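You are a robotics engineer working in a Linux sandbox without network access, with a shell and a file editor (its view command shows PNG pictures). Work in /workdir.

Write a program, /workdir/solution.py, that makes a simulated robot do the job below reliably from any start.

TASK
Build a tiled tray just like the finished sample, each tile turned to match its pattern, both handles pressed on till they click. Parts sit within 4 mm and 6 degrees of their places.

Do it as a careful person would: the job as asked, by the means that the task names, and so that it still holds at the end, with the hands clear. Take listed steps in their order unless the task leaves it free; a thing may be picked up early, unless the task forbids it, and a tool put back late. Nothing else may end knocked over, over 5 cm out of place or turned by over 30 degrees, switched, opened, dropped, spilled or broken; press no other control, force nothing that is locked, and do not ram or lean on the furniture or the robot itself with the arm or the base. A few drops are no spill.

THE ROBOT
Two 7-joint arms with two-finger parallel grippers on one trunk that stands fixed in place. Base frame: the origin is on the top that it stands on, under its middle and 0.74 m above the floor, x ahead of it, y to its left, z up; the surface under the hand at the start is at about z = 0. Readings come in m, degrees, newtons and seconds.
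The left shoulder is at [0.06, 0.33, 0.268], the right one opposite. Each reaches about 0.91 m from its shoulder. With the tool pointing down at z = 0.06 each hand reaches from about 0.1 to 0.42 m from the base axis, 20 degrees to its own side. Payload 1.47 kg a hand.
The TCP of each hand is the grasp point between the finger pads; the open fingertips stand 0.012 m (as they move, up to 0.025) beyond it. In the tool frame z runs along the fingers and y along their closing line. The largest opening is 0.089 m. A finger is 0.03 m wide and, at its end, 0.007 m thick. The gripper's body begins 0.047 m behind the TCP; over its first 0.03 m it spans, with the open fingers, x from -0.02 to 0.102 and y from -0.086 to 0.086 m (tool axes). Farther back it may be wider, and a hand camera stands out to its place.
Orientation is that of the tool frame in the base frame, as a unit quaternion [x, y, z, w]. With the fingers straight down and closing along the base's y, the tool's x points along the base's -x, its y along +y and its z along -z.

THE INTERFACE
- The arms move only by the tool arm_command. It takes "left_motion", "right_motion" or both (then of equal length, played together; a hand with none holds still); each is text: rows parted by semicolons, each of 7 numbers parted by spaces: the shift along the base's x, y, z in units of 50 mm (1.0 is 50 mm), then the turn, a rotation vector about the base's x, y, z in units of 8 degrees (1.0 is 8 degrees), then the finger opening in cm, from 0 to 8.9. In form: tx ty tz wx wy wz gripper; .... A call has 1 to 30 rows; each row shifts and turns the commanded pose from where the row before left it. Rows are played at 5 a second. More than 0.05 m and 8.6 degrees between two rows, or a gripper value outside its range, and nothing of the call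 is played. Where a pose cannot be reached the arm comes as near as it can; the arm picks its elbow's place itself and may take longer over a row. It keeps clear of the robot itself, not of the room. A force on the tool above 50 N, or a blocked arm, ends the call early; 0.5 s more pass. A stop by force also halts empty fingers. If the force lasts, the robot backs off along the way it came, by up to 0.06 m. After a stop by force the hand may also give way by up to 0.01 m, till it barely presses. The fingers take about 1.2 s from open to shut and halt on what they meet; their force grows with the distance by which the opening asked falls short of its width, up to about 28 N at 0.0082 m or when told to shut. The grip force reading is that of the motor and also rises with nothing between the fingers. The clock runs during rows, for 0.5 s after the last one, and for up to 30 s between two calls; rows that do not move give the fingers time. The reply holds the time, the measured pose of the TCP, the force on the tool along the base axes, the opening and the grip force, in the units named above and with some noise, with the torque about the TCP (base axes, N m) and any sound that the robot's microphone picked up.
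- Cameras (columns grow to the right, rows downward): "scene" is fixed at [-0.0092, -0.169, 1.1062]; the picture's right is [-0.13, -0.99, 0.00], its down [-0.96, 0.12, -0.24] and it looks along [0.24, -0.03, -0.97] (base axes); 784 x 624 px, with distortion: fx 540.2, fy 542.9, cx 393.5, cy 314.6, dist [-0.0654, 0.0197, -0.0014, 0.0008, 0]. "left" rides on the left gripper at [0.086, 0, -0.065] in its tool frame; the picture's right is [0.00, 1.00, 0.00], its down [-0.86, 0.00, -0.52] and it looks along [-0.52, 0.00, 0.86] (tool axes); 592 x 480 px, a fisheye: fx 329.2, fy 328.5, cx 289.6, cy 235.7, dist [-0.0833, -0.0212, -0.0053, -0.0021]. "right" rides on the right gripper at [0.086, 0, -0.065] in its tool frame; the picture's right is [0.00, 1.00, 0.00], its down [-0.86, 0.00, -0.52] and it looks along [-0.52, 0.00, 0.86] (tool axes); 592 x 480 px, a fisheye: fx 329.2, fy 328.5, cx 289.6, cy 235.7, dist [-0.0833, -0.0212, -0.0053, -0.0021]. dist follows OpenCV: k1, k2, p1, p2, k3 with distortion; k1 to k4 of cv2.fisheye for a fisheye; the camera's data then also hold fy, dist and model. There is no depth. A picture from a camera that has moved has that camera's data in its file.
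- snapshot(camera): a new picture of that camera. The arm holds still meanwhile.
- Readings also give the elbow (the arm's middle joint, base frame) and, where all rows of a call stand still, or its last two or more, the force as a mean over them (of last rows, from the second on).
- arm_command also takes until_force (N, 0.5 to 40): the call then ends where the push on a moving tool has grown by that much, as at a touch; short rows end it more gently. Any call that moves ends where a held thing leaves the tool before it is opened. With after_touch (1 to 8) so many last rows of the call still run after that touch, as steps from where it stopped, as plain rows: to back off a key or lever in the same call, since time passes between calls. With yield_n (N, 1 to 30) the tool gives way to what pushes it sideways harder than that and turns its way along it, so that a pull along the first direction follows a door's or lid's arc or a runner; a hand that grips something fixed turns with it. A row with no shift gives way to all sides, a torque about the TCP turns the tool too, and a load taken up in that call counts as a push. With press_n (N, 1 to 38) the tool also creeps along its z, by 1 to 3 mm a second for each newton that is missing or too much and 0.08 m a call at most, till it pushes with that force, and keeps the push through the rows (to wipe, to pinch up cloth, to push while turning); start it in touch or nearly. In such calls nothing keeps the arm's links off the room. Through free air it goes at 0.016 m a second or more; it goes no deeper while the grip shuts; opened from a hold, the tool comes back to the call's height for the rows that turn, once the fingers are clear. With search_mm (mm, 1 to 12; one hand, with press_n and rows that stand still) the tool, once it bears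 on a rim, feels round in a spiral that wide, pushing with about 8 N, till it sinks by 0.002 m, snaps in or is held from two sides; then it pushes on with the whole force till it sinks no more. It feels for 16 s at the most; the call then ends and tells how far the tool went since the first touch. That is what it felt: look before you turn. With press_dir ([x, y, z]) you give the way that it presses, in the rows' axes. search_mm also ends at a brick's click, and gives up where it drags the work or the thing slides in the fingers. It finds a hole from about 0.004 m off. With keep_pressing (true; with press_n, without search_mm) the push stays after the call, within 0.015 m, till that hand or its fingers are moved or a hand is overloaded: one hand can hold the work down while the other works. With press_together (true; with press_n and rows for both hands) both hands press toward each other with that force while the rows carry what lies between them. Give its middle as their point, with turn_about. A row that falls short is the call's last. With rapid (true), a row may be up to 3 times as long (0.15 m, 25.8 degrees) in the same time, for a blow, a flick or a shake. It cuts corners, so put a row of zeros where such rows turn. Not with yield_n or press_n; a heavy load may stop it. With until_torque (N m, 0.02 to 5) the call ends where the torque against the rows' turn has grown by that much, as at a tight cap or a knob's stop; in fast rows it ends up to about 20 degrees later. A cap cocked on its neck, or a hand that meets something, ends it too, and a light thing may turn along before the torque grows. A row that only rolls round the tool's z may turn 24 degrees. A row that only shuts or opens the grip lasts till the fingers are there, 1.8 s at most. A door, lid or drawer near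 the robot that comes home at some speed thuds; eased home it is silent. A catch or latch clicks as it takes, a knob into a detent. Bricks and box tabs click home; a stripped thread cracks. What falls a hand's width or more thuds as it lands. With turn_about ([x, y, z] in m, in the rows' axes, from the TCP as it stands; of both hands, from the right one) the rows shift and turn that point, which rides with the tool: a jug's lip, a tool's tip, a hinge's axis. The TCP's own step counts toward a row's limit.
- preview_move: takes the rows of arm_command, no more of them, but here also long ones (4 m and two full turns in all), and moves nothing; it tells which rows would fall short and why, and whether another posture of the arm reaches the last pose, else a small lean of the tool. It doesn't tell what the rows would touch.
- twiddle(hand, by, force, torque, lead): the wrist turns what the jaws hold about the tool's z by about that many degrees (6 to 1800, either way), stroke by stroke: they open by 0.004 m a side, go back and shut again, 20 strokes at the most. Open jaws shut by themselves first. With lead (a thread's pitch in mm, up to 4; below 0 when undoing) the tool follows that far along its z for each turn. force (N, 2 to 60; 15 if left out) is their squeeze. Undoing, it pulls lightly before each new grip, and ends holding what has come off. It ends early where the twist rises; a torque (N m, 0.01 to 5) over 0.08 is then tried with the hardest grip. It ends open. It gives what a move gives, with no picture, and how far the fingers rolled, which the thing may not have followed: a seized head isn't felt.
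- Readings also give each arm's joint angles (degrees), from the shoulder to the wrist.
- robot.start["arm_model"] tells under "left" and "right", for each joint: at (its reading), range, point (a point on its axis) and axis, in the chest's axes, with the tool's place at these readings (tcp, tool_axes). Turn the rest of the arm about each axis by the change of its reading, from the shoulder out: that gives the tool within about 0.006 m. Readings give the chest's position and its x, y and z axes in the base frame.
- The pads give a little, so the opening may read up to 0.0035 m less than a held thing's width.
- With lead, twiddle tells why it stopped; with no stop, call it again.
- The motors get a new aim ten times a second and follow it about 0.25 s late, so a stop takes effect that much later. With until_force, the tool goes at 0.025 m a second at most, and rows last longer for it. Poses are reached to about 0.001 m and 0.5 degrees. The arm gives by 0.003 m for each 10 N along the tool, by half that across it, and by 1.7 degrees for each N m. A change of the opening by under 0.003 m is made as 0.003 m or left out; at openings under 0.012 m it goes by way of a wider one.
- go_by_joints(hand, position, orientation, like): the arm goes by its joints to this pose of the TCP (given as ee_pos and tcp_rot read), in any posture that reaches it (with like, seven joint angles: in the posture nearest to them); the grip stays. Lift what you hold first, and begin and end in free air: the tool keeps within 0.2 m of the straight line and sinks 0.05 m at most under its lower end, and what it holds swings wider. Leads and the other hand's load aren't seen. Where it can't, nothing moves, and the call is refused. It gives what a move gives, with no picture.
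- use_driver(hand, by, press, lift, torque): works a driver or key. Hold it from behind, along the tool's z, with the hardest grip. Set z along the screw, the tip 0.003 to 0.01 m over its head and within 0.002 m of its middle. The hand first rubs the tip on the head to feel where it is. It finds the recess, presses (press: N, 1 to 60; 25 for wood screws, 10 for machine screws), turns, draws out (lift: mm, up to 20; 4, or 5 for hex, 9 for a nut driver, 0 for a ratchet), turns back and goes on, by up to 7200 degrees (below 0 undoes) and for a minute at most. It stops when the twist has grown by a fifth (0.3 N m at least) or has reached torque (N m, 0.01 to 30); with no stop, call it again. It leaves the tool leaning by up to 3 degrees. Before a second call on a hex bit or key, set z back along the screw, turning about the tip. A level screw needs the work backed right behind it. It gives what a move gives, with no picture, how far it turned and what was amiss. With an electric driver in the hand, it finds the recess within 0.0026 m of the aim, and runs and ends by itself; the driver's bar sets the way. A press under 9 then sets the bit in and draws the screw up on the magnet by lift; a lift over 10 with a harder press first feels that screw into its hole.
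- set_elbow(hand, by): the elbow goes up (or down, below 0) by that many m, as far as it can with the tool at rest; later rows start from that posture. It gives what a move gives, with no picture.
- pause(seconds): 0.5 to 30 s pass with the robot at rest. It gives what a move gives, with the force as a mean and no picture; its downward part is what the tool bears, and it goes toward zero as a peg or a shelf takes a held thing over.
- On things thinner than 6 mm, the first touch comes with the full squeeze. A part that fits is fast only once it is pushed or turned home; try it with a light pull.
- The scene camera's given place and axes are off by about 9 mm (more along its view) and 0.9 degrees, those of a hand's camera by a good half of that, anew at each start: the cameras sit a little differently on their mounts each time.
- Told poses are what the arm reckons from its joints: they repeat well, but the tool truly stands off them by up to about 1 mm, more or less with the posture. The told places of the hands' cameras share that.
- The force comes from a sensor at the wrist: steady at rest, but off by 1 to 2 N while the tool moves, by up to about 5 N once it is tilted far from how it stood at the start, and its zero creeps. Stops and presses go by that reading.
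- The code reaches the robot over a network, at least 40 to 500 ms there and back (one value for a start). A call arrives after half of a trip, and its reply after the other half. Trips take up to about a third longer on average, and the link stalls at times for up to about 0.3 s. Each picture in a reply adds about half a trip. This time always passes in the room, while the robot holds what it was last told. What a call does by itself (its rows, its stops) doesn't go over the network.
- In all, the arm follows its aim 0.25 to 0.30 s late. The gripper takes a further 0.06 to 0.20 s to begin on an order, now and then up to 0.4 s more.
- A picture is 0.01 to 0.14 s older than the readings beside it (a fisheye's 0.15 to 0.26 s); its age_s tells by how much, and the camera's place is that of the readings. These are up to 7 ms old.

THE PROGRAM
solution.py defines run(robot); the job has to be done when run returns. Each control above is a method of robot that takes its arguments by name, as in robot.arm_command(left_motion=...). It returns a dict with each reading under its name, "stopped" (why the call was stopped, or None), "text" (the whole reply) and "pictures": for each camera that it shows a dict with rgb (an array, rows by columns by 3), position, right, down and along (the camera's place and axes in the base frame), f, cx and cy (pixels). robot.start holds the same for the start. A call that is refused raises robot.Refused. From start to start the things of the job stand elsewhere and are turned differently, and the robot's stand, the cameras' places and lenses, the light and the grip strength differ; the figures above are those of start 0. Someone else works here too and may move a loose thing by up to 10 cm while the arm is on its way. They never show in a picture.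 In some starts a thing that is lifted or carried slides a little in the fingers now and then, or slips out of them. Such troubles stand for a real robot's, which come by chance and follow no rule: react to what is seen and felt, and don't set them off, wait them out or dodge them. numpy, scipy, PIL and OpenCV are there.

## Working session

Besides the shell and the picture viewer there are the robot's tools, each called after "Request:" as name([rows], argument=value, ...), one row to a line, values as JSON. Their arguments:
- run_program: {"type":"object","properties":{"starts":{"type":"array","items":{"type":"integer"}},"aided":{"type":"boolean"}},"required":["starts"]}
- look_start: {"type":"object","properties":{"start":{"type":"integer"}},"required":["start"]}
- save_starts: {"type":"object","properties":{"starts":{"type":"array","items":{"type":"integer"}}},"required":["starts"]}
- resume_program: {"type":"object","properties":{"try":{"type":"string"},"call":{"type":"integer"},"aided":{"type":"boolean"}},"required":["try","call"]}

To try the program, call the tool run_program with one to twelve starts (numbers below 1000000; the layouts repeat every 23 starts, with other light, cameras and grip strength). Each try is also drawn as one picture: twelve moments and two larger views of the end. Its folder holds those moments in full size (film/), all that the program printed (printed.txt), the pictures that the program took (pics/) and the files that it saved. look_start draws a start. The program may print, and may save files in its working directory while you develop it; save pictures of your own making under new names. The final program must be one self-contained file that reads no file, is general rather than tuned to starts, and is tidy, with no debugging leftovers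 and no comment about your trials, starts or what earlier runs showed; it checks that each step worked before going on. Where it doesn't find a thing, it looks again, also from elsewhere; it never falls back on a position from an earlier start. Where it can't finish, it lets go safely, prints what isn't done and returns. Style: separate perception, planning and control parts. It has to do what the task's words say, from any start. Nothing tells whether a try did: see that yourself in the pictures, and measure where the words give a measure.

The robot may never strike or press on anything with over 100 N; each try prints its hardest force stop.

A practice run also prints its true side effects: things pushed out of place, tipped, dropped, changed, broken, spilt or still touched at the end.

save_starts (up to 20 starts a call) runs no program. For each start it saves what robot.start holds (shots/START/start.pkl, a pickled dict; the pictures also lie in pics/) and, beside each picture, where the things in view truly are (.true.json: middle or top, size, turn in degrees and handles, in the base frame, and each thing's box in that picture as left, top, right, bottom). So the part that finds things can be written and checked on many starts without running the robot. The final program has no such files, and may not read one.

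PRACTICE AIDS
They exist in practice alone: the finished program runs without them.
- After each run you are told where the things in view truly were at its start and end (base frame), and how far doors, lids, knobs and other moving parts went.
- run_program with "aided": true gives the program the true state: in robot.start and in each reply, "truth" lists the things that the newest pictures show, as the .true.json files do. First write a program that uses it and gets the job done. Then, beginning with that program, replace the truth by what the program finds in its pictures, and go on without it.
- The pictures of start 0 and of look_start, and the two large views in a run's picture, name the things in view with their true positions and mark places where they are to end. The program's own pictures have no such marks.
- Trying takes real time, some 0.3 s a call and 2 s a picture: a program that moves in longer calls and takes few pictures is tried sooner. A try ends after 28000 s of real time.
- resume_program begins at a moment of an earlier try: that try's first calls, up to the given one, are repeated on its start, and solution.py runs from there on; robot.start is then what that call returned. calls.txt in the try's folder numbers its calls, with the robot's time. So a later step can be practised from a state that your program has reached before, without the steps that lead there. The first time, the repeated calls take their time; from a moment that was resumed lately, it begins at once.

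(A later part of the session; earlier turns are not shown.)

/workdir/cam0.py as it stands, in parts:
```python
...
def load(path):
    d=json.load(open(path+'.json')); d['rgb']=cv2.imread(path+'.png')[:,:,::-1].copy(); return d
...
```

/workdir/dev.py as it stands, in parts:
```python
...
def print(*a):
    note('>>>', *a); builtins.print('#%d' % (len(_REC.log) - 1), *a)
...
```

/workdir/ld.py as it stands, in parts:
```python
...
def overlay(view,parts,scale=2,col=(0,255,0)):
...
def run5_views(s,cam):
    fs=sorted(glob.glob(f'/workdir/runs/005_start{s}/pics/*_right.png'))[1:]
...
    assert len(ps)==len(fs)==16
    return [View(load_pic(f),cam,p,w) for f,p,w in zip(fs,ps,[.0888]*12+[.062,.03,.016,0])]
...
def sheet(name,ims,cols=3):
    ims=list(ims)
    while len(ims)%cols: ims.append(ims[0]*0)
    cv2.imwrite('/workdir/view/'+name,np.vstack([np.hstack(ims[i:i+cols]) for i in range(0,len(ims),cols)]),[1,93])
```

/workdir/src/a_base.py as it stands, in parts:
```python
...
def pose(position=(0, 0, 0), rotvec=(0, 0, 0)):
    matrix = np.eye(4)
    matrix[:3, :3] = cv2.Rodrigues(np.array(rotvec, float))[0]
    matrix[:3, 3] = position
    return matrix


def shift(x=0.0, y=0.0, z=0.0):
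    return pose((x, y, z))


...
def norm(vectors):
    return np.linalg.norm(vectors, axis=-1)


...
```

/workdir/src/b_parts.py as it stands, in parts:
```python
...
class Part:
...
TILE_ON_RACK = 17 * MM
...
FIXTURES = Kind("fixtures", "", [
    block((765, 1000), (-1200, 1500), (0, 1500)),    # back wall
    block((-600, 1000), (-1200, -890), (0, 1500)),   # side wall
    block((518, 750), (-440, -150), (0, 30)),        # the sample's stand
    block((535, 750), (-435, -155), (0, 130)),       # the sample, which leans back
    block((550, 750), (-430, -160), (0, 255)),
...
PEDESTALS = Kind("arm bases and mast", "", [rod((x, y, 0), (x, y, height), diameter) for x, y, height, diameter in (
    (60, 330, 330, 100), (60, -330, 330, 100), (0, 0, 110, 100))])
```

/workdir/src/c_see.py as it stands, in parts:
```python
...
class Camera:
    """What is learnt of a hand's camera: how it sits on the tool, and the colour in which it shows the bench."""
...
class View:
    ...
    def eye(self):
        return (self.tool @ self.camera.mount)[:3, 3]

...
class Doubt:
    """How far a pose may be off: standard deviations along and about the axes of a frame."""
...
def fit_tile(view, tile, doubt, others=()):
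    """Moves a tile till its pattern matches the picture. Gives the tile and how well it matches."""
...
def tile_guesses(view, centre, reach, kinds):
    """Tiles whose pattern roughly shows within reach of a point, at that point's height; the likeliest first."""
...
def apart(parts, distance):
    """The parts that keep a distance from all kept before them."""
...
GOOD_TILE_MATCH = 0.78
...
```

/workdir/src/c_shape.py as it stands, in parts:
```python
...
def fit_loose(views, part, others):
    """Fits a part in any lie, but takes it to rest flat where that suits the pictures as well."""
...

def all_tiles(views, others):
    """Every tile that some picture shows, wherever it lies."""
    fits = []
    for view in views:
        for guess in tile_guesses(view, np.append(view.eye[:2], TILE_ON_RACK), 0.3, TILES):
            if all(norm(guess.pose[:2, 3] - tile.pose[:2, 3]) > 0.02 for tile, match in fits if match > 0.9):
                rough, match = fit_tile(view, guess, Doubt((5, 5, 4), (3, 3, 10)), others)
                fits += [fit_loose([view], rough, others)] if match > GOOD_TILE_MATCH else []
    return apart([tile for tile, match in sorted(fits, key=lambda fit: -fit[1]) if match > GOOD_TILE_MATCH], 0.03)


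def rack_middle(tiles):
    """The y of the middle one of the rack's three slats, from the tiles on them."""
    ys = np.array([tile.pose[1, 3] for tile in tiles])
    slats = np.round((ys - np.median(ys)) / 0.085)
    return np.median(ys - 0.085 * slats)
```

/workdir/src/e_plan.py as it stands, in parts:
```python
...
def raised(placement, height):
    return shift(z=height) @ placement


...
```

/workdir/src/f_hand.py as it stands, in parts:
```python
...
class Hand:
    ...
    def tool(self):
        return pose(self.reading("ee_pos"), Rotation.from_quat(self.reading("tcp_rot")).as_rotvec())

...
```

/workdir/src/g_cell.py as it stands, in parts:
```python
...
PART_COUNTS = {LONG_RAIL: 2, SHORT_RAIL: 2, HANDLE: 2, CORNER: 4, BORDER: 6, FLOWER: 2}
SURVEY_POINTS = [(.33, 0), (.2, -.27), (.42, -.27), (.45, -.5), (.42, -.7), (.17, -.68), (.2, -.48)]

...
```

```bash
cd /workdir && cat src/h_build.py dev.py ld.py build.sh t18.py
```

```text
# ======================================================================================
# Control: the steps of the job
# ======================================================================================

FINGER_THICKNESS = 7 * MM
ROW_END = 100.3 * MM    # where the outer edge of a row is pushed to
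PROBES = np.array([(0, 0), (0, 0), (0, 1), (0, -1), (1, 0), (-1, 0), (1, 1), (-1, -1), (1, -1), (-1, 1)]) * 0.8 * MM


class Builder:
    def __init__(self, cell):
        self.cell = cell
        self.chance = np.random.default_rng(0)
        self.setbacks = 0
        self.clicked = []

    def hands_for(self, kind):
        """The hands to try, the one nearer to the rack first for tiles."""
        cell = self.cell
        return [cell.left, cell.right] if kind in TILES and cell.rack.pose[1, 3] > 0.15 else [cell.right, cell.left]

    def plan(self, hand, options, opening):
        """The best of some ways; after setbacks, chance has a say so that the same one is not tried again and again."""
        for option in options:
            option.cost += self.chance.uniform(0, 0.5 * min(self.setbacks, 5))
        return self.cell.plan(hand, options, opening)

    # ---- taking and leaving

    def plan_pick(self, hand, parts, grip_costs):
        options = [option for part in parts for option in pick_options(part, grip_costs, self.cell.parts())]
        return self.plan(hand, options, max(option.opening for option in options)) if options else None

    def pick(self, hand, reach):
        cell, part = self.cell, reach.part
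        hand.move(reach.opening)
        cell.travel_to(hand, reach.posture)
        views = [hand.look()]
        seen, match = fit_loose(views, part, cell.scenery())
        if match < good_match(part.kind):
            seen, match = fit_loose([cell.look_at(hand, part.pose[:3, 3], 0.2, views)], part, cell.scenery())
            if match < good_match(part.kind):
                raise Trouble(f"a {part.kind.name} is no longer where it was")
            cell.travel_to(hand, reach.posture)
        part.pose = seen.pose
        goal = part.pose @ reach.grip.pose
        hand.settle(raised(goal, 0.022))
        if hand.lower(goal, 4 * MM, 4) > 2 * MM:
            raise Trouble(f"the fingers met something beside a {part.kind.name}")
        cell.loose.remove(part)
        hand.grasp(part, reach.grip.width)
        hand.move(raised(hand.tool, LIFT))

    def set_down(self, hand):
        """Leaves the held part on a free bit of the bench, upright if it can."""
        cell = self.cell
        cell.measure_held(hand, hand.look())
        options = set_down_options(hand.held, hand.held_width, hand.arm.base, cell.area, cell.scenery())
        for option in options:
            option.cost += 3 * norm(option.spot[:2, 3] - hand.tool[:2, 3])
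        reach = self.plan(hand, sorted(options, key=lambda option: option.cost)[:250], hand.held_width + 0.008)
        if reach is None:
            raise Trouble(f"no free place for a {hand.held.kind.name}")
        _, down, back, away = reach.poses
        cell.travel_to(hand, reach.posture)
        hand.settle(raised(down, 0.015))
        hand.lower(down, 2 * MM, 3)
        part = hand.release(0.008)
        hand.move(back, step=0.01)
        hand.move(away)
        cell.loose.append(part)
        views = [cell.look_at(hand, part.pose[:3, 3], 0.22)]
        views.append(cell.look_at(hand, part.pose[:3, 3], 0.22, views))
        seen, match = fit_loose(views, Part(part.kind, flat_pose(*part.pose[:3, 3], yaw_of(part.pose))).resting(), 
                                [other for other in cell.scenery() if other is not part])
        if match < good_match(part.kind) + 0.1:
            raise Trouble(f"a {part.kind.name} did not stay as it was set down")
        part.pose = seen.pose

    def shift_aside(self, parts):
        """Moves one of some parts to where it is easy to take."""
        for hand in self.hands_for(parts[0].kind):
            self.cell.use(hand)
            reach = self.plan_pick(hand, parts, lambda grip: 0.0)
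            if reach:
                self.pick(hand, reach)
                return self.set_down(hand)
        raise Trouble(f"no hand can take a {parts[0].kind.name}")

    # ---- filling a slot

    def fill(self, slot):
        """Fetches a part and mounts it; or, if none can be mounted as it lies, shifts one to a better place."""
        cell = self.cell
        parts = [part for part in cell.loose if part.kind is slot.kind]
        hand = self.hands_for(slot.kind)[0]
        cell.use(hand)

        costs = {}

        def mounting_cost(grip):
            key = grip.pose.round(4).tobytes()
            if key not in costs:
                held = Part(slot.kind, inverse(grip.pose))
                options = mount_options(cell.tray, slot, held, grip.width, cell.parts()) if suits_mounting(slot.kind, grip) else []
                reach = best_reach(cell.obstacles(hand), options, hand_spheres(grip.width + 0.006)) if options else None
                costs[key] = reach and reach.cost
            return costs[key]

        reach = self.plan_pick(hand, parts, mounting_cost)
        if reach is None:
            return self.shift_aside(parts)
        self.pick(hand, reach)
        self.mount(hand, slot)

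    def mount(self, hand, slot):
        cell = self.cell
        reach = self.plan(hand, mount_options(cell.tray, slot, hand.held, hand.held_width, cell.parts()), hand.held_width + 0.006)
        if reach is None:
            raise Trouble(f"the {slot.kind.name} cannot be brought to its place")
        cell.travel_to(hand, reach.posture)
        for probe in PROBES:
            if (self.lay_tile if slot.kind in TILES else self.slip_on_pins)(hand, shift(*probe) @ reach.place):
                break
            hand.move(raised(hand.tool, reach.poses[0][2, 3] - hand.tool[2, 3]))
        else:
            raise Trouble(f"the {slot.kind.name} does not go into its place")
        hand.release(0.006)
        hand.move(raised(hand.tool, 0.012), raised(hand.tool, LIFT), step=0.015)
        views = [hand.look()]
        slot.part = cell.part_in(slot, views)
        if slot.part is None:
            views = [cell.look_at(hand, apply(cell.tray.bottom.pose, slot.start[:3, 3]), 0.22, views)]
            slot.part = cell.part_in(slot, views) if cell.follow_tray(views) else None
        if slot.part is None:
            raise Trouble(f"the {slot.kind.name} does not sit in its place")

    def line_up(self, hand, place, height, tolerance):
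        """Brings the held part above a place in the tray, both seen in one picture. Gives the tool's pose for the place."""
        cell = self.cell
        for _ in range(4):
            view = hand.look()
            if not cell.measure_held(hand, view):
                raise Trouble(f"cannot see how the {hand.held.kind.name} sits in the hand")
            if not cell.follow_tray([view], hand):
                raise Trouble("the tray is no longer where it was")
            goal = cell.tray.bottom.pose @ place @ inverse(hand.held.pose)
            off = (apply(view.tool @ hand.held.pose, hand.held.kind.corners)
                   - apply(cell.tray.bottom.pose @ place, hand.held.kind.corners))
            above = shift(*(raised(goal, height)[:3, 3] - view.tool[:3, 3] + hand.tool[:3, 3] * 0)) @ np.eye(4)
            if norm(off[:, :2]).max() < tolerance and abs(off[:, 2] - height).max() < 3 * MM:
                return goal
            hand.settle(raised(goal, height))
            if tolerance > MM:
                return goal
        return goal

    def lay_tile(self, hand, place):
        """Lowers a tile, a little way from the rail, and slides it up to the rail. Tells whether it got there."""
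        inward = shift(y=-3 * MM * np.sign(np.round(place[1, 3], 2)))
        goal = self.line_up(hand, inward @ place, 0.025, 2 * MM)
        if hand.lower(raised(goal, 0.3 * MM), 3 * MM, 3) > 2.5 * MM:
            return False
        if inward[1, 3]:
            bottom = self.cell.tray.bottom.pose
            hand.move(bottom @ inverse(inward) @ inverse(bottom) @ raised(goal, 0.3 * MM), step=2 * MM)
        return True

    def slip_on_pins(self, hand, place):
        """Lowers a rail or a handle over two pins. Tells whether both went in."""
        kind = hand.held.kind
        entry = PIN_TOP - {LONG_RAIL: 0, SHORT_RAIL: 10 * MM, HANDLE: 20 * MM}[kind]
        goal = self.line_up(hand, place, entry + 4 * MM, 0.35 * MM)
        if hand.lower(raised(goal, entry - 3.5 * MM), MM, 2.5) > 2 * MM:
            return False
        hand.lower(goal, 3 * MM, 4)
        view = hand.look()
        self.cell.measure_held(hand, view)
        heights = (apply(view.tool @ hand.held.pose, kind.corners) - apply(self.cell.tray.bottom.pose @ place, kind.corners))[:, 2]
        return heights.max() < (entry - 2 * MM if kind is HANDLE else 4 * MM)

    # ---- closing the rows

    def measure_tiles(self, hand):
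        """Looks down on the tray and fits each tile in it."""
        cell, views, unseen = self.cell, [], self.cell.tray.tiles
        hand.move(WIDE_OPEN)
        while unseen and len(views) < 4:
            views.append(cell.look_at(hand, cell.tray.bottom.pose[:3, 3], 0.21, views))
            if not cell.follow_tray(views[-1:]):
                raise Trouble("the tray is no longer where it was")
            fits = {slot: fit_part(views[-1:], slot.part, flat_doubt(4, 3), cell.scenery()) for slot in unseen}
            for slot, (tile, match) in fits.items():
                if match > GOOD_TILE_MATCH:
                    slot.part.pose = tile.pose
            unseen = [slot for slot, (_, match) in fits.items() if match <= GOOD_TILE_MATCH]
        if unseen:
            raise Trouble("a tile in the tray is not where it was")

    def open_row_ends(self):
        """The outer tiles that still reach into the room of a short rail."""
        tray = self.cell.tray
        return [(row, side) for side in (0, -1) for row in tray.rows
                if abs(apply(tray.local(row[side].part), row[side].kind.corners)[:, 0]).max() > ROW_END + 0.9 * MM]

    def push_row(self, hand, row, side):
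        """Pushes the end of a row inward with the back of the shut fingers."""
        cell, tray = self.cell, self.cell.tray
        tile, outward = row[side].part, np.sign(row[side].place[0, 3])
        edge = abs(apply(tray.local(tile), tile.kind.corners)[:, 0]).max()

        def poses(yaw):
            start, end = (tray.bottom.pose @ tool_pose((outward * (x + FINGER_THICKNESS), row[side].place[1, 3], 2 * MM + fingertip(0)), yaw)
                          for x in (edge + 5 * MM, ROW_END))
            return [raised(start, LIFT), start, end, raised(blend(end, start, 0.3), LIFT)]

        hand.move(0)
        reach = self.plan(hand, [Reach(poses(yaw), yaw=yaw) for yaw in (np.pi / 2, -np.pi / 2)], 0)
        if reach is None:
            raise Trouble("the end of a row cannot be reached")
        cell.travel_to(hand, reach.posture)
        if not cell.follow_tray([hand.look()]):
            raise Trouble("the tray is no longer where it was")
        _, start, end, _ = poses(reach.yaw)
        hand.settle(raised(start, 0.012))
        if hand.lower(start, 4 * MM, 4) > 2 * MM:
            raise Trouble("the fingers met something at the end of a row")
        hand.lower(end, 3 * MM, 5)
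        pushed = abs(apply(inverse(tray.bottom.pose), hand.tool[:3, 3])[0]) - FINGER_THICKNESS
        clear = blend(hand.tool, start, 0.3)
        hand.move(clear, raised(clear, LIFT))
        front = pushed - 0.025
        for slot in row[::1 if side == 0 else -1]:
            ahead = min(front - outward * tray.local(slot.part)[0, 3], 0)
            slot.part.pose = tray.bottom.pose @ shift(outward * ahead) @ tray.local(slot.part)
            front = outward * tray.local(slot.part)[0, 3] - 0.05

    def close_rows(self):
        hand = self.hands_for(BOARD)[0]
        self.cell.use(hand)
        for _ in range(4):
            self.measure_tiles(hand)
            ends = self.open_row_ends()
            if not ends:
                return
            for row, side in ends:
                self.push_row(hand, row, side)
        raise Trouble("the rows of tiles do not close up")

    # ---- pressing a handle on

    def press_handle(self, slot):
        cell, hand = self.cell, self.cell.right
        cell.use(hand)
        hand.move(0)
        for along in (0.042, -0.042):
            def poses(yaw):
                home = cell.tray.bottom.pose @ slot.place @ tool_pose((along, 0, 5 * MM + fingertip(0)), yaw)
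                return [raised(home, 0.04), home]

            reach = self.plan(hand, [Reach(poses(yaw), yaw=yaw) for yaw in (np.pi / 2, -np.pi / 2)], 0)
            if reach is None:
                raise Trouble("a handle cannot be reached for pressing")
            cell.travel_to(hand, reach.posture)
            if not cell.follow_tray([hand.look()]):
                raise Trouble("the tray is no longer where it was")
            above, home = poses(reach.yaw)
            hand.settle(raised(home, 0.012))
            hand.sounds = ""
            for force in (5, 10, 10, 10):
                hand.lower(raised(home, -0.013), MM, force)
                print("press", force, (hand.tool[2, 3] - home[2, 3]) / MM, hand.reading("contact_force"))
            hand.move(raised(hand.tool, above[2, 3] - hand.tool[2, 3]))
        self.clicked.append(slot)

    # ---- the whole job

    def advance(self):
        """Does the next thing that the tray needs. Tells whether there was one."""
        tray = self.cell.tray
        empty = [slot for slot in tray.slots if slot.part is None]
        unpressed = [slot for slot in tray.handles if slot.part and slot not in self.clicked]
        if empty and empty[0] in tray.long_rails + tray.tiles:
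            self.fill(empty[0])
        elif not any(slot.part for slot in tray.short_rails) and self.open_row_ends():
            self.close_rows()
        elif unpressed:
            self.press_handle(unpressed[0])
        elif empty:
            self.fill(empty[0])
        return bool(empty or unpressed)

    def recover(self):
        """Frees the hands and finds out how things stand."""
        for hand in self.cell.hands:
            if hand.tool[2, 3] < 0.09:
                if not hand.held:
                    hand.move(min(hand.width + 0.004, WIDE_OPEN))
                hand.move(raised(hand.tool, 0.1 - hand.tool[2, 3]))
            if hand.held:
                self.set_down(hand)
        self.cell.survey()

    def build(self):
        self.cell.find_rack()
        self.cell.survey()
        troubled = False
        while self.setbacks < MAX_SETBACKS:
            try:
                if troubled:
                    self.recover()
                    troubled = False
                if not self.advance():
                    return
            except Trouble as trouble:
                print("Trying again:", trouble)
                self.setbacks, troubled = self.setbacks + 1, True


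MAX_SETBACKS = 2


def run(robot):
    cell = Cell(robot)
    Builder(cell).build()
    for hand in cell.hands:
        cell.park(hand)

# ---- development wrapper ----
import pickle, time, traceback, sys, builtins
np.set_printoptions(precision=2, suppress=True, linewidth=170)
_LOG = []
def note(*a): _LOG.append(' '.join(str(x) for x in a))
def print(*a):
    note('>>>', *a); builtins.print('#%d' % (len(_REC.log) - 1), *a)
def _show(p): return '%s %s y%.2f t%.1f' % (p.kind.name, p.pose[:3, 3] * 1000, yaw_of(p.pose) / DEG, tilt_of(p.pose) / DEG)
class Recorder:
    def __init__(s, robot):
        s.robot, s.start, s.Refused, s.log, s.pics = robot, robot.start, robot.Refused, [], 0
        s.keep('start', {}, robot.start)
    def keep(s, name, kw, r):
        if not isinstance(r, str):
            r = dict(r); r['pictures'] = {c: {k: v for k, v in p.items() if k != 'rgb'} for c, p in (r.get('pictures') or {}).items()}
        s.log.append((name, kw, r))
    def __getattr__(s, name):
        def call(**kw):
            try: r = getattr(s.robot, name)(**kw)
            except s.Refused as e:
                s.keep(name, kw, str(e)); note('   #%d %s REFUSED %s' % (len(s.log) - 1, name, e), np.round(kw.get('like', 0))); raise
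            s.keep(name, kw, r)
            h = kw.get('hand') or ('left' if 'left_motion' in kw else 'right')
            if name != 'snapshot':
                q = np.array(r[h + '_joint angles'])
                more = (' offlike %.0f' % abs(q - kw['like']).max()) if 'like' in kw else ' ' + str({k: v for k, v in kw.items() if 'motion' not in k} or '')
                extra = {k: v for k, v in r.items() if not k.startswith(('left', 'right', 'chest', 'stopped', 'hardest', 'stops so')) and k not in ('t', 'text', 'pictures', 'truth')}
                note('   #%d t%.0f %s %s p%s q%s F%s w%.1f/%.0f%s %s %s' % (len(s.log) - 1, r['t'], name[:3], h[0], (np.array(r[h + '_ee_pos']) * 1000).round(1), q.round().astype(int), r[h + '_contact_force'], r[h + '_gripper_width'] * 1000, r[h + '_gripper_force'], more, (r['stopped'] or '')[:150], extra or ''))
            else: s.pics += 1; note('   #%d snap %d' % (len(s.log) - 1, s.pics))
            return r
        return call
def _trace(owner, name, after=None, before=None):
    f = owner[name] if isinstance(owner, dict) else getattr(owner, name)
    def g(*a, **k):
        caller = sys._getframe(1).f_code.co_name
        if before: note(name.upper(), before(*a, **k))
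        r = f(*a, **k)
        if after:
            t = after(caller, r, *a, **k)
            if t: note('      ', name, '<' + caller, t)
        return r
    owner.__setitem__(name, g) if isinstance(owner, dict) else setattr(owner, name, g)
_G = globals()
_trace(_G, 'fit_part', lambda c, r, v, p, *a: c in ('part_in', 'measure_held') and 'm%.2f moved %s %s' % (r[1], (inverse(v[0].tool) @ r[0].pose - inverse(v[0].tool) @ p.pose)[:3, 3] * 1000, v[0].tool[:3, :3].T @ rotvec_of(r[0].pose @ inverse(p.pose)) / DEG))
_trace(_G, 'fit_loose', lambda c, r, v, p, *a: c in ('pick', 'set_down') and 'm%.2f %s moved %s' % (r[1], _show(r[0]), (r[0].pose - p.pose)[:3, 3] * 1000))
_trace(_G, 'fit_outlines', lambda c, r, v, p, *a: c in ('follow_tray',) and 'm%.2f moved %s %.2f' % (r[1], (r[0] @ p[0].pose - p[0].pose)[:3, 3] * 1000, yaw_of(r[0]) / DEG))
_trace(_G, 'calibrate', lambda c, r, cam, *a: '%s %s %s' % (cam.calibrated, (inverse(NOMINAL_MOUNT) @ cam.mount)[:3, 3] * 1000, rotvec_of(inverse(NOMINAL_MOUNT) @ cam.mount) * 1000))
_trace(Cell, 'take_stock', lambda c, r, s, *a: 'missing %s\n' % r + '\n'.join('          ' + ('loose ' if p in s.loose else '') + _show(p) for p in s.parts()))
_trace(Hand, 'settle', lambda c, r, s, g: '%s %s' % ((s.tool - g)[:3, 3] * 1000, rotvec_of(s.tool @ inverse(g)) / DEG))
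_trace(Hand, 'lower', lambda c, r, s, g, *a: '%s %s' % ((s.tool - g)[:3, 3] * 1000, rotvec_of(s.tool @ inverse(g)) / DEG))
_trace(Builder, 'fill', before=lambda s, slot: '%s %s cpu %.0f' % (slot.kind.name, slot.place[:2, 3] * 1000, time.process_time()))
_trace(Builder, 'pick', before=lambda s, h, r: '%s cost %.1f roll %.0f along %.0f open %.0f' % (_show(r.part), r.cost, r.grip.roll / DEG, r.grip.along * 1000, r.opening * 1000))
for _n in ('mount', 'set_down', 'push_row', 'press_handle', 'recover'): _trace(Builder, _n, before=lambda *a: '')
_trace(Builder, 'measure_tiles', lambda c, r, s, h: '\n' + '\n'.join('        ' + ' '.join('%s%5.1f' % ((s.cell.tray.local(t.part) - t.place)[:2, 3] * 1000, yaw_of(inverse(t.place) @ s.cell.tray.local(t.part)) / DEG) for t in row) for row in s.cell.tray.rows))
_run = run
def run(robot):
    global _REC
    _REC = rec = Recorder(robot); t0 = time.process_time()
    try: _run(rec)
    except Exception: print(traceback.format_exc())
    print('cpu %.0f' % (time.process_time() - t0), 'pics', rec.pics)
    if type(robot).__name__ not in ('Replay', 'Mock'):
        pickle.dump(rec.log, open('log.pkl', 'wb')); open('trace.txt', 'w').write('\n'.join(_LOG) + '\n')
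import glob,os
os.environ.setdefault('OMP_NUM_THREADS','1'); os.environ.setdefault('OPENBLAS_NUM_THREADS','1')
for f in sorted(glob.glob('/workdir/src/[a-h]_*.py')): exec(compile(open(f).read(),f,'exec'))
import pickle,time,json,sys
np.set_printoptions(precision=2,suppress=True,linewidth=180)
def load_pic(path):
    p=json.load(open(path[:-4]+'.json')); p['rgb']=cv2.imread(path)[...,::-1].copy(); return p
def pic_view(path,cam,opening=.0888):
    p=load_pic(path); axes=Rotation.from_matrix(np.array([p['right'],p['down'],p['along']]).T).as_matrix()
    pos=np.array(p['position'])-axes@NOMINAL_MOUNT[:3,:3].T@NOMINAL_MOUNT[:3,3]
    return View(p,cam,pos,opening)
def truth(s):
    th={}
    for c in ('scene','left','right'):
        for t in json.load(open(f'/workdir/shots/{s%23}/pics/000_{c}.true.json'))['things']: th[(t['name'],tuple(t['centre']))]=t
    return list(th.values())
def overlay(view,parts,scale=2,col=(0,255,0)):
    im=cv2.resize(np.ascontiguousarray(view.picture['rgb'][...,::-1]),None,fx=scale,fy=scale,interpolation=cv2.INTER_CUBIC)
    for part in parts:
        eye=apply(inverse(part.pose),view.eye)
        for so in part.kind.solids:
            for a,b in so.outline(eye)[0]:
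                n=int(norm(a-b)/.003)+2; P=view.project(apply(part.pose,np.linspace(a,b,n)))
                for u,v in (P+.5)*scale-.5:
                    if 0<=u<im.shape[1]-1 and 0<=v<im.shape[0]-1: im[int(round(v)),int(round(u))]=col
    return im
import re
def run5_views(s,cam):
    fs=sorted(glob.glob(f'/workdir/runs/005_start{s}/pics/*_right.png'))[1:]
    lines=open(f'/workdir/runs/005_start{s}/printed.txt').read().split('\n')
    ps=[np.array(re.search(r'p\[(.*?)\]',lines[i-1]).group(1).split(),float)/1000 for i,l in enumerate(lines) if 'snap' in l and ' r p[' in lines[i-1]]
    assert len(ps)==len(fs)==16
    return [View(load_pic(f),cam,p,w) for f,p,w in zip(fs,ps,[.0888]*12+[.062,.03,.016,0])]
def survey_data(s):
    cams=pickle.load(open('/workdir/cams.pkl','rb')); cam=Camera(); cam.mount,cam.white,ry=cams[s]
    vs=run5_views(s,cam); return vs[6:12],ry,vs[12:]
def run4_views():
    cam=survey_data(0)[0][0].camera; last=None; vs=[]
    for e in pickle.load(open('/workdir/runs/004_start0/log.pkl','rb')):
        for r in e:
            if not isinstance(r,dict): continue
            if 'right_ee_pos' in r: last=r
            p=r if 'rgb' in r else (r.get('pictures') or {}).get('right')
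            if p and last: vs.append(View(p,cam,last['right_ee_pos'],last['right_gripper_width']))
    return vs
def show(part): return '%-11s %s yaw %7.2f tilt %5.1f'%(part.kind.name,part.pose[:3,3]*1000,yaw_of(part.pose)/DEG,tilt_of(part.pose)/DEG)
def sheet(name,ims,cols=3):
    ims=list(ims)
    while len(ims)%cols: ims.append(ims[0]*0)
    cv2.imwrite('/workdir/view/'+name,np.vstack([np.hstack(ims[i:i+cols]) for i in range(0,len(ims),cols)]),[1,93])
#!/bin/bash
# usage: build.sh [extra files...]  -> solution.py
cd /workdir; cat src/[a-h]_*.py "$@" > solution.py; python -m py_compile solution.py && wc -l solution.py
exec(open('/workdir/ld.py').read())
class R: pass
for s in map(int,sys.argv[1:]):
    r=R(); r.start=pickle.load(open(f'shots/{s}/start.pkl','rb')); c=Cell(r)
    cams=pickle.load(open('/workdir/cams.pkl','rb')); cam=Camera(); cam.mount,cam.white,ry=cams[s]; vs=run5_views(s,cam)[5:12]
    c.fixtures,c.rack,c.area=[Part(FIXTURES,shift(y=ry))],Part(RACK,shift(y=ry)),BENCH_TOP+(0,ry)
    t=time.time(); m=c.take_stock(vs,[]); print(s,m,'%.1f'%(time.time()-t),[('%.0f'%(p.pose[2,3]*1000),'%.0f'%(tilt_of(p.pose)/DEG)) for p in c.loose[4:]])
```

View /workdir/start0/pics/000_scene.png

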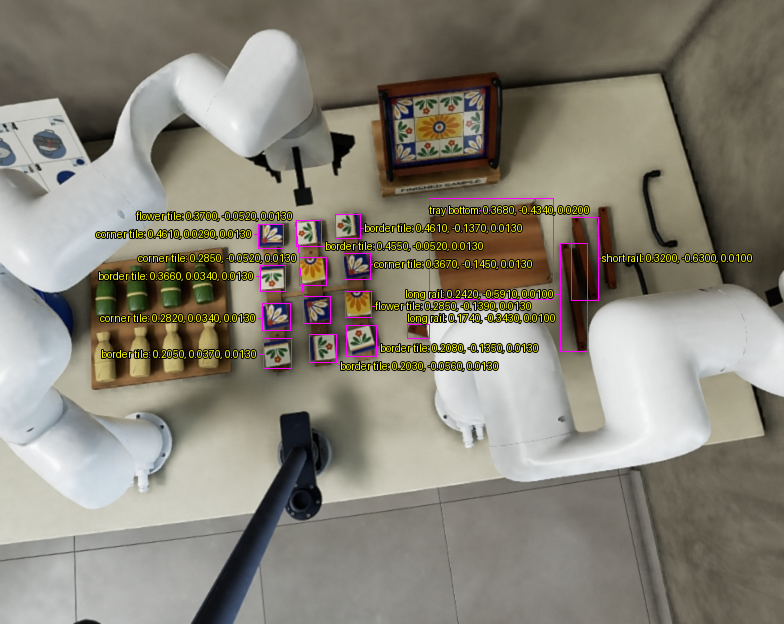

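```bash
cd /workdir && cat > t19.py <<'E'
exec(open('/workdir/ld.py').read())
ims=[]
for s in map(int,sys.argv[1:]):
    cams=pickle.load(open('/workdir/cams.pkl','rb')); cam=Camera(); cam.mount,cam.white,ry=cams[s]; v=run5_views(s,cam)[5]
    others=[Part(FIXTURES,shift(y=ry)),Part(PEDESTALS,np.eye(4))]
    t=time.time(); g=tile_guesses(v,np.append(v.eye[:2],TILE_ON_RACK),0.3,TILES); t1=time.time()
    tl=all_tiles([v],others); print(s,ry,v.eye,len(g),len(tl),t1-t,time.time()-t1)
    ims.append(overlay(v,tl,1))
sheet('a.jpg',ims,3)
E
python t19.py 0 7 14 19 20 21
```

```text
0 -0.052833333333333336 [0.28 0.01 0.26] 92 11 1.2553455829620361 2.495339870452881
7 0.34933333333333333 [0.26 0.24 0.27] 55 10 1.1890864372253418 2.3211021423339844
14 0.04816666666666666 [0.39 0.08 0.27] 84 11 1.2098910808563232 2.2165632247924805
19 0.24733333333333332 [0.2  0.18 0.26] 60 12 1.214529275894165 2.279184579849243
20 -0.15216666666666664 [ 0.45 -0.13  0.27] 71 12 1.1998329162597656 2.4949116706848145
21 0.34775 [0.27 0.23 0.28] 65 10 1.2404029369354248 2.2662036418914795
```

View /workdir/view/a.jpg

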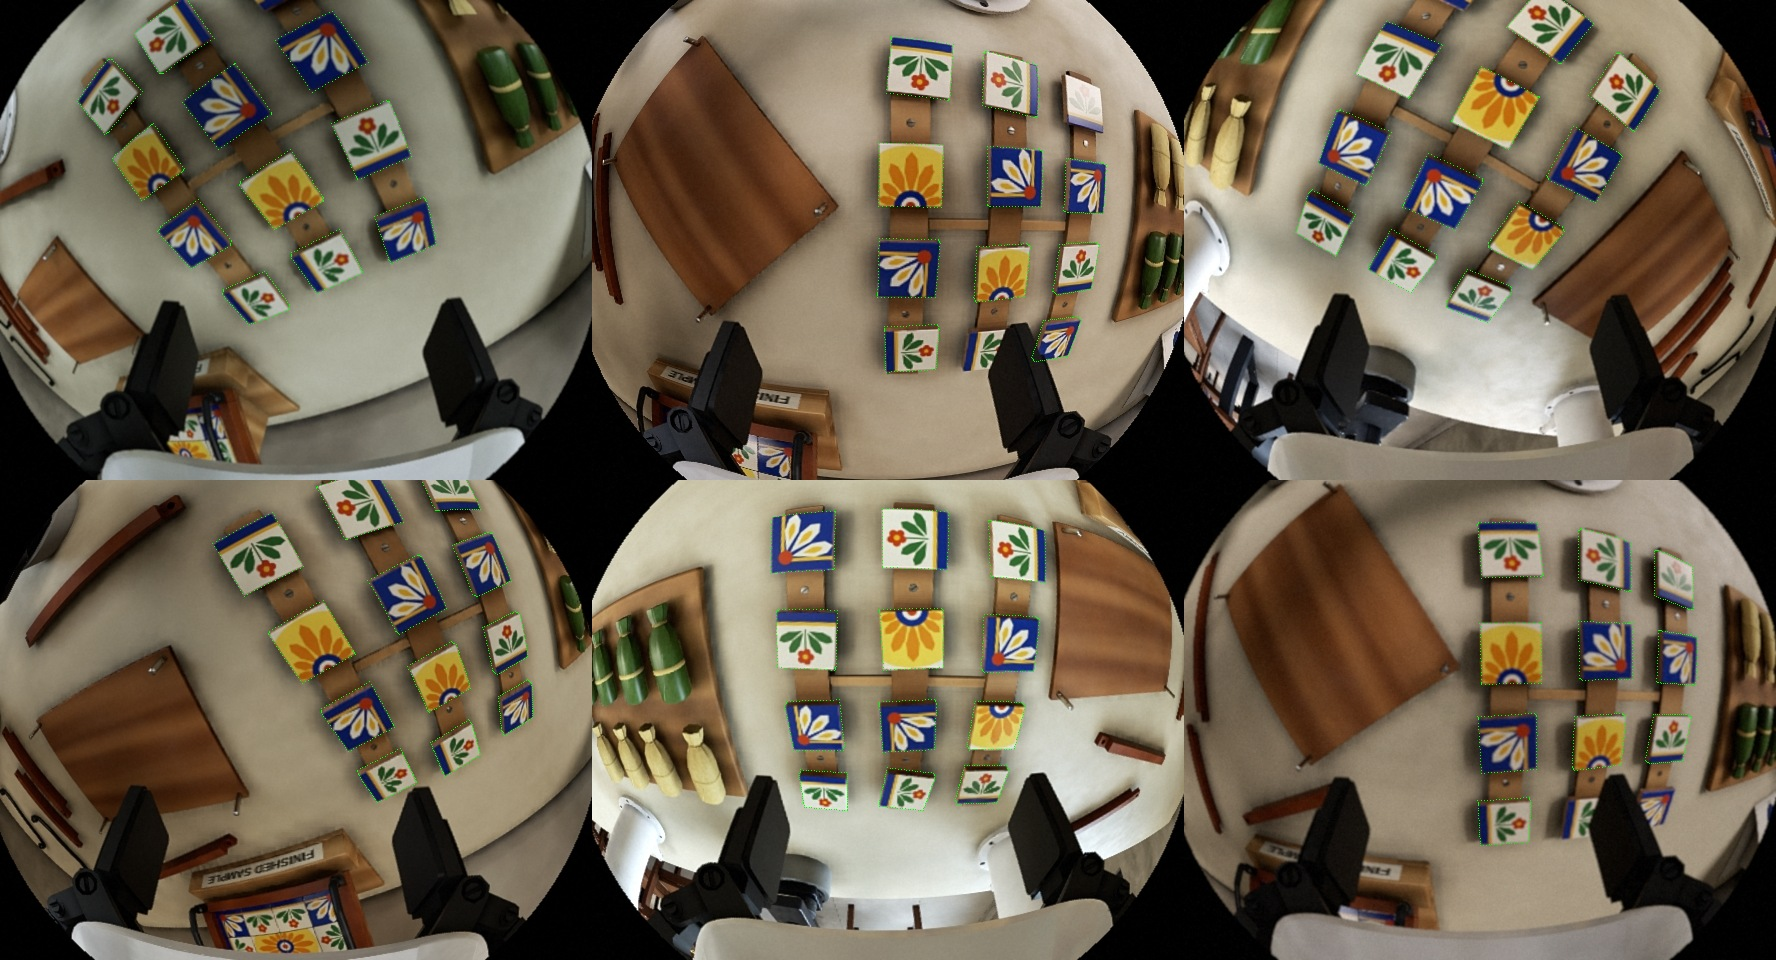

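```bash
cd /workdir && python - <<'E'
import re
p='src/c_shape.py'; s=open(p).read()
old=s[s.index('def all_tiles'):s.index('def rack_middle')]
new='''def all_tiles(views, others):
    """The twelve tiles or as many as the pictures show, wherever they lie."""
    fits, tiles = [], []
    for view in views:
        for guess in tile_guesses(view, np.append(view.eye[:2], TILE_ON_RACK), 0.3, TILES):
            if all(norm(guess.pose[:2, 3] - tile.pose[:2, 3]) > 0.02 for tile, match in fits if match > 0.9):
                rough, match = fit_tile(view, guess, Doubt((5, 5, 4), (3, 3, 10)), others)
                fits += [fit_loose([view], rough, others)] if match > GOOD_TILE_MATCH else []
        tiles = apart([tile for tile, match in sorted(fits, key=lambda fit: -fit[1]) if match > GOOD_TILE_MATCH], 0.03)
        if len(tiles) >= 12:
            break
    return tiles


'''
s=s.replace(old,new); open(p,'w').write(s)
p='src/g_cell.py'; s=open(p).read()
s=s.replace("SURVEY_POINTS = [(.33, 0), (.2, -.27)","SURVEY_POINTS = [(.26, .02), (.4, .02), (.2, -.27)")
open(p,'w').write(s)
p='src/h_build.py'; s=open(p).read()
s=s.replace("            above = shift(*(raised(goal, height)[:3, 3] - view.tool[:3, 3] + hand.tool[:3, 3] * 0)) @ np.eye(4)\n","")
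open(p,'w').write(s)
E
./build.sh dev.py
```

```text
1939 solution.py
```

Request:
run_program(starts=[20])

```text
start 20: the program ran to its end; ended at 203 s after 139 calls; force stops 0; side effects: none; picture: runs/006_start20/film.png
truly, at the start (base frame, m): tray bottom middle [0.416, -0.407, 0.02], turned -84.0 degrees; corner tile middle [0.285, -0.152, 0.013], turned -87.0 degrees; border tile middle [0.202, -0.154, 0.013], turned -9.0 degrees; border tile middle [0.455, -0.152, 0.013], turned -180.0 degrees; corner tile middle [0.455, -0.065, 0.013], turned -2.0 degrees; border tile middle [0.37, -0.065, 0.013], turned -94.0 degrees; flower tile middle [0.285, -0.239, 0.013], turned 0.0 degrees; flower tile middle [0.37, -0.152, 0.013], turned 3.0 degrees; border tile middle [0.2, -0.065, 0.013], turned -92.0 degrees; corner tile middle [0.285, -0.065, 0.013], turned 1.0 degrees; border tile middle [0.206, -0.239, 0.013], turned 88.0 degrees; border tile middle [0.455, -0.239, 0.013], turned -177.0 degrees; corner tile middle [0.37, -0.239, 0.013], turned 3.0 degrees; long rail middle [0.404, -0.628, 0.01], turned -177.0 degrees; short rail middle [0.11, -0.482, 0.01], turned 115.0 degrees; long rail middle [0.234, -0.51, 0.01], turned -103.0 degrees
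truly, at the end (base frame, m): tray bottom middle [0.415, -0.407, 0.02], turned -84.0 degrees; corner tile middle [0.285, -0.152, 0.013], turned -87.0 degrees; border tile middle [0.202, -0.154, 0.013], turned -9.0 degrees; border tile middle [0.455, -0.152, 0.013], turned -180.0 degrees; corner tile middle [0.455, -0.065, 0.013], turned -2.0 degrees; border tile middle [0.37, -0.065, 0.013], turned -94.0 degrees; flower tile middle [0.285, -0.239, 0.013], turned 0.0 degrees; flower tile middle [0.37, -0.152, 0.013], turned 3.0 degrees; border tile middle [0.2, -0.065, 0.013], turned -92.0 degrees; corner tile middle [0.285, -0.065, 0.013], turned 1.0 degrees; border tile middle [0.206, -0.239, 0.013], turned 88.0 degrees; border tile middle [0.455, -0.239, 0.013], turned -177.0 degrees; corner tile middle [0.37, -0.239, 0.013], turned 3.0 degrees; long rail middle [0.12, -0.695, 0.01], turned 145.0 degrees; short rail middle [0.11, -0.482, 0.01], turned 115.0 degrees; long rail middle [0.331, -0.415, 0.018], turned -84.0 degrees
#67 Trying again: the long rail does not sit in its place
#137 Trying again: a long rail is not in the right hand
#139 cpu 37 pics 40
```

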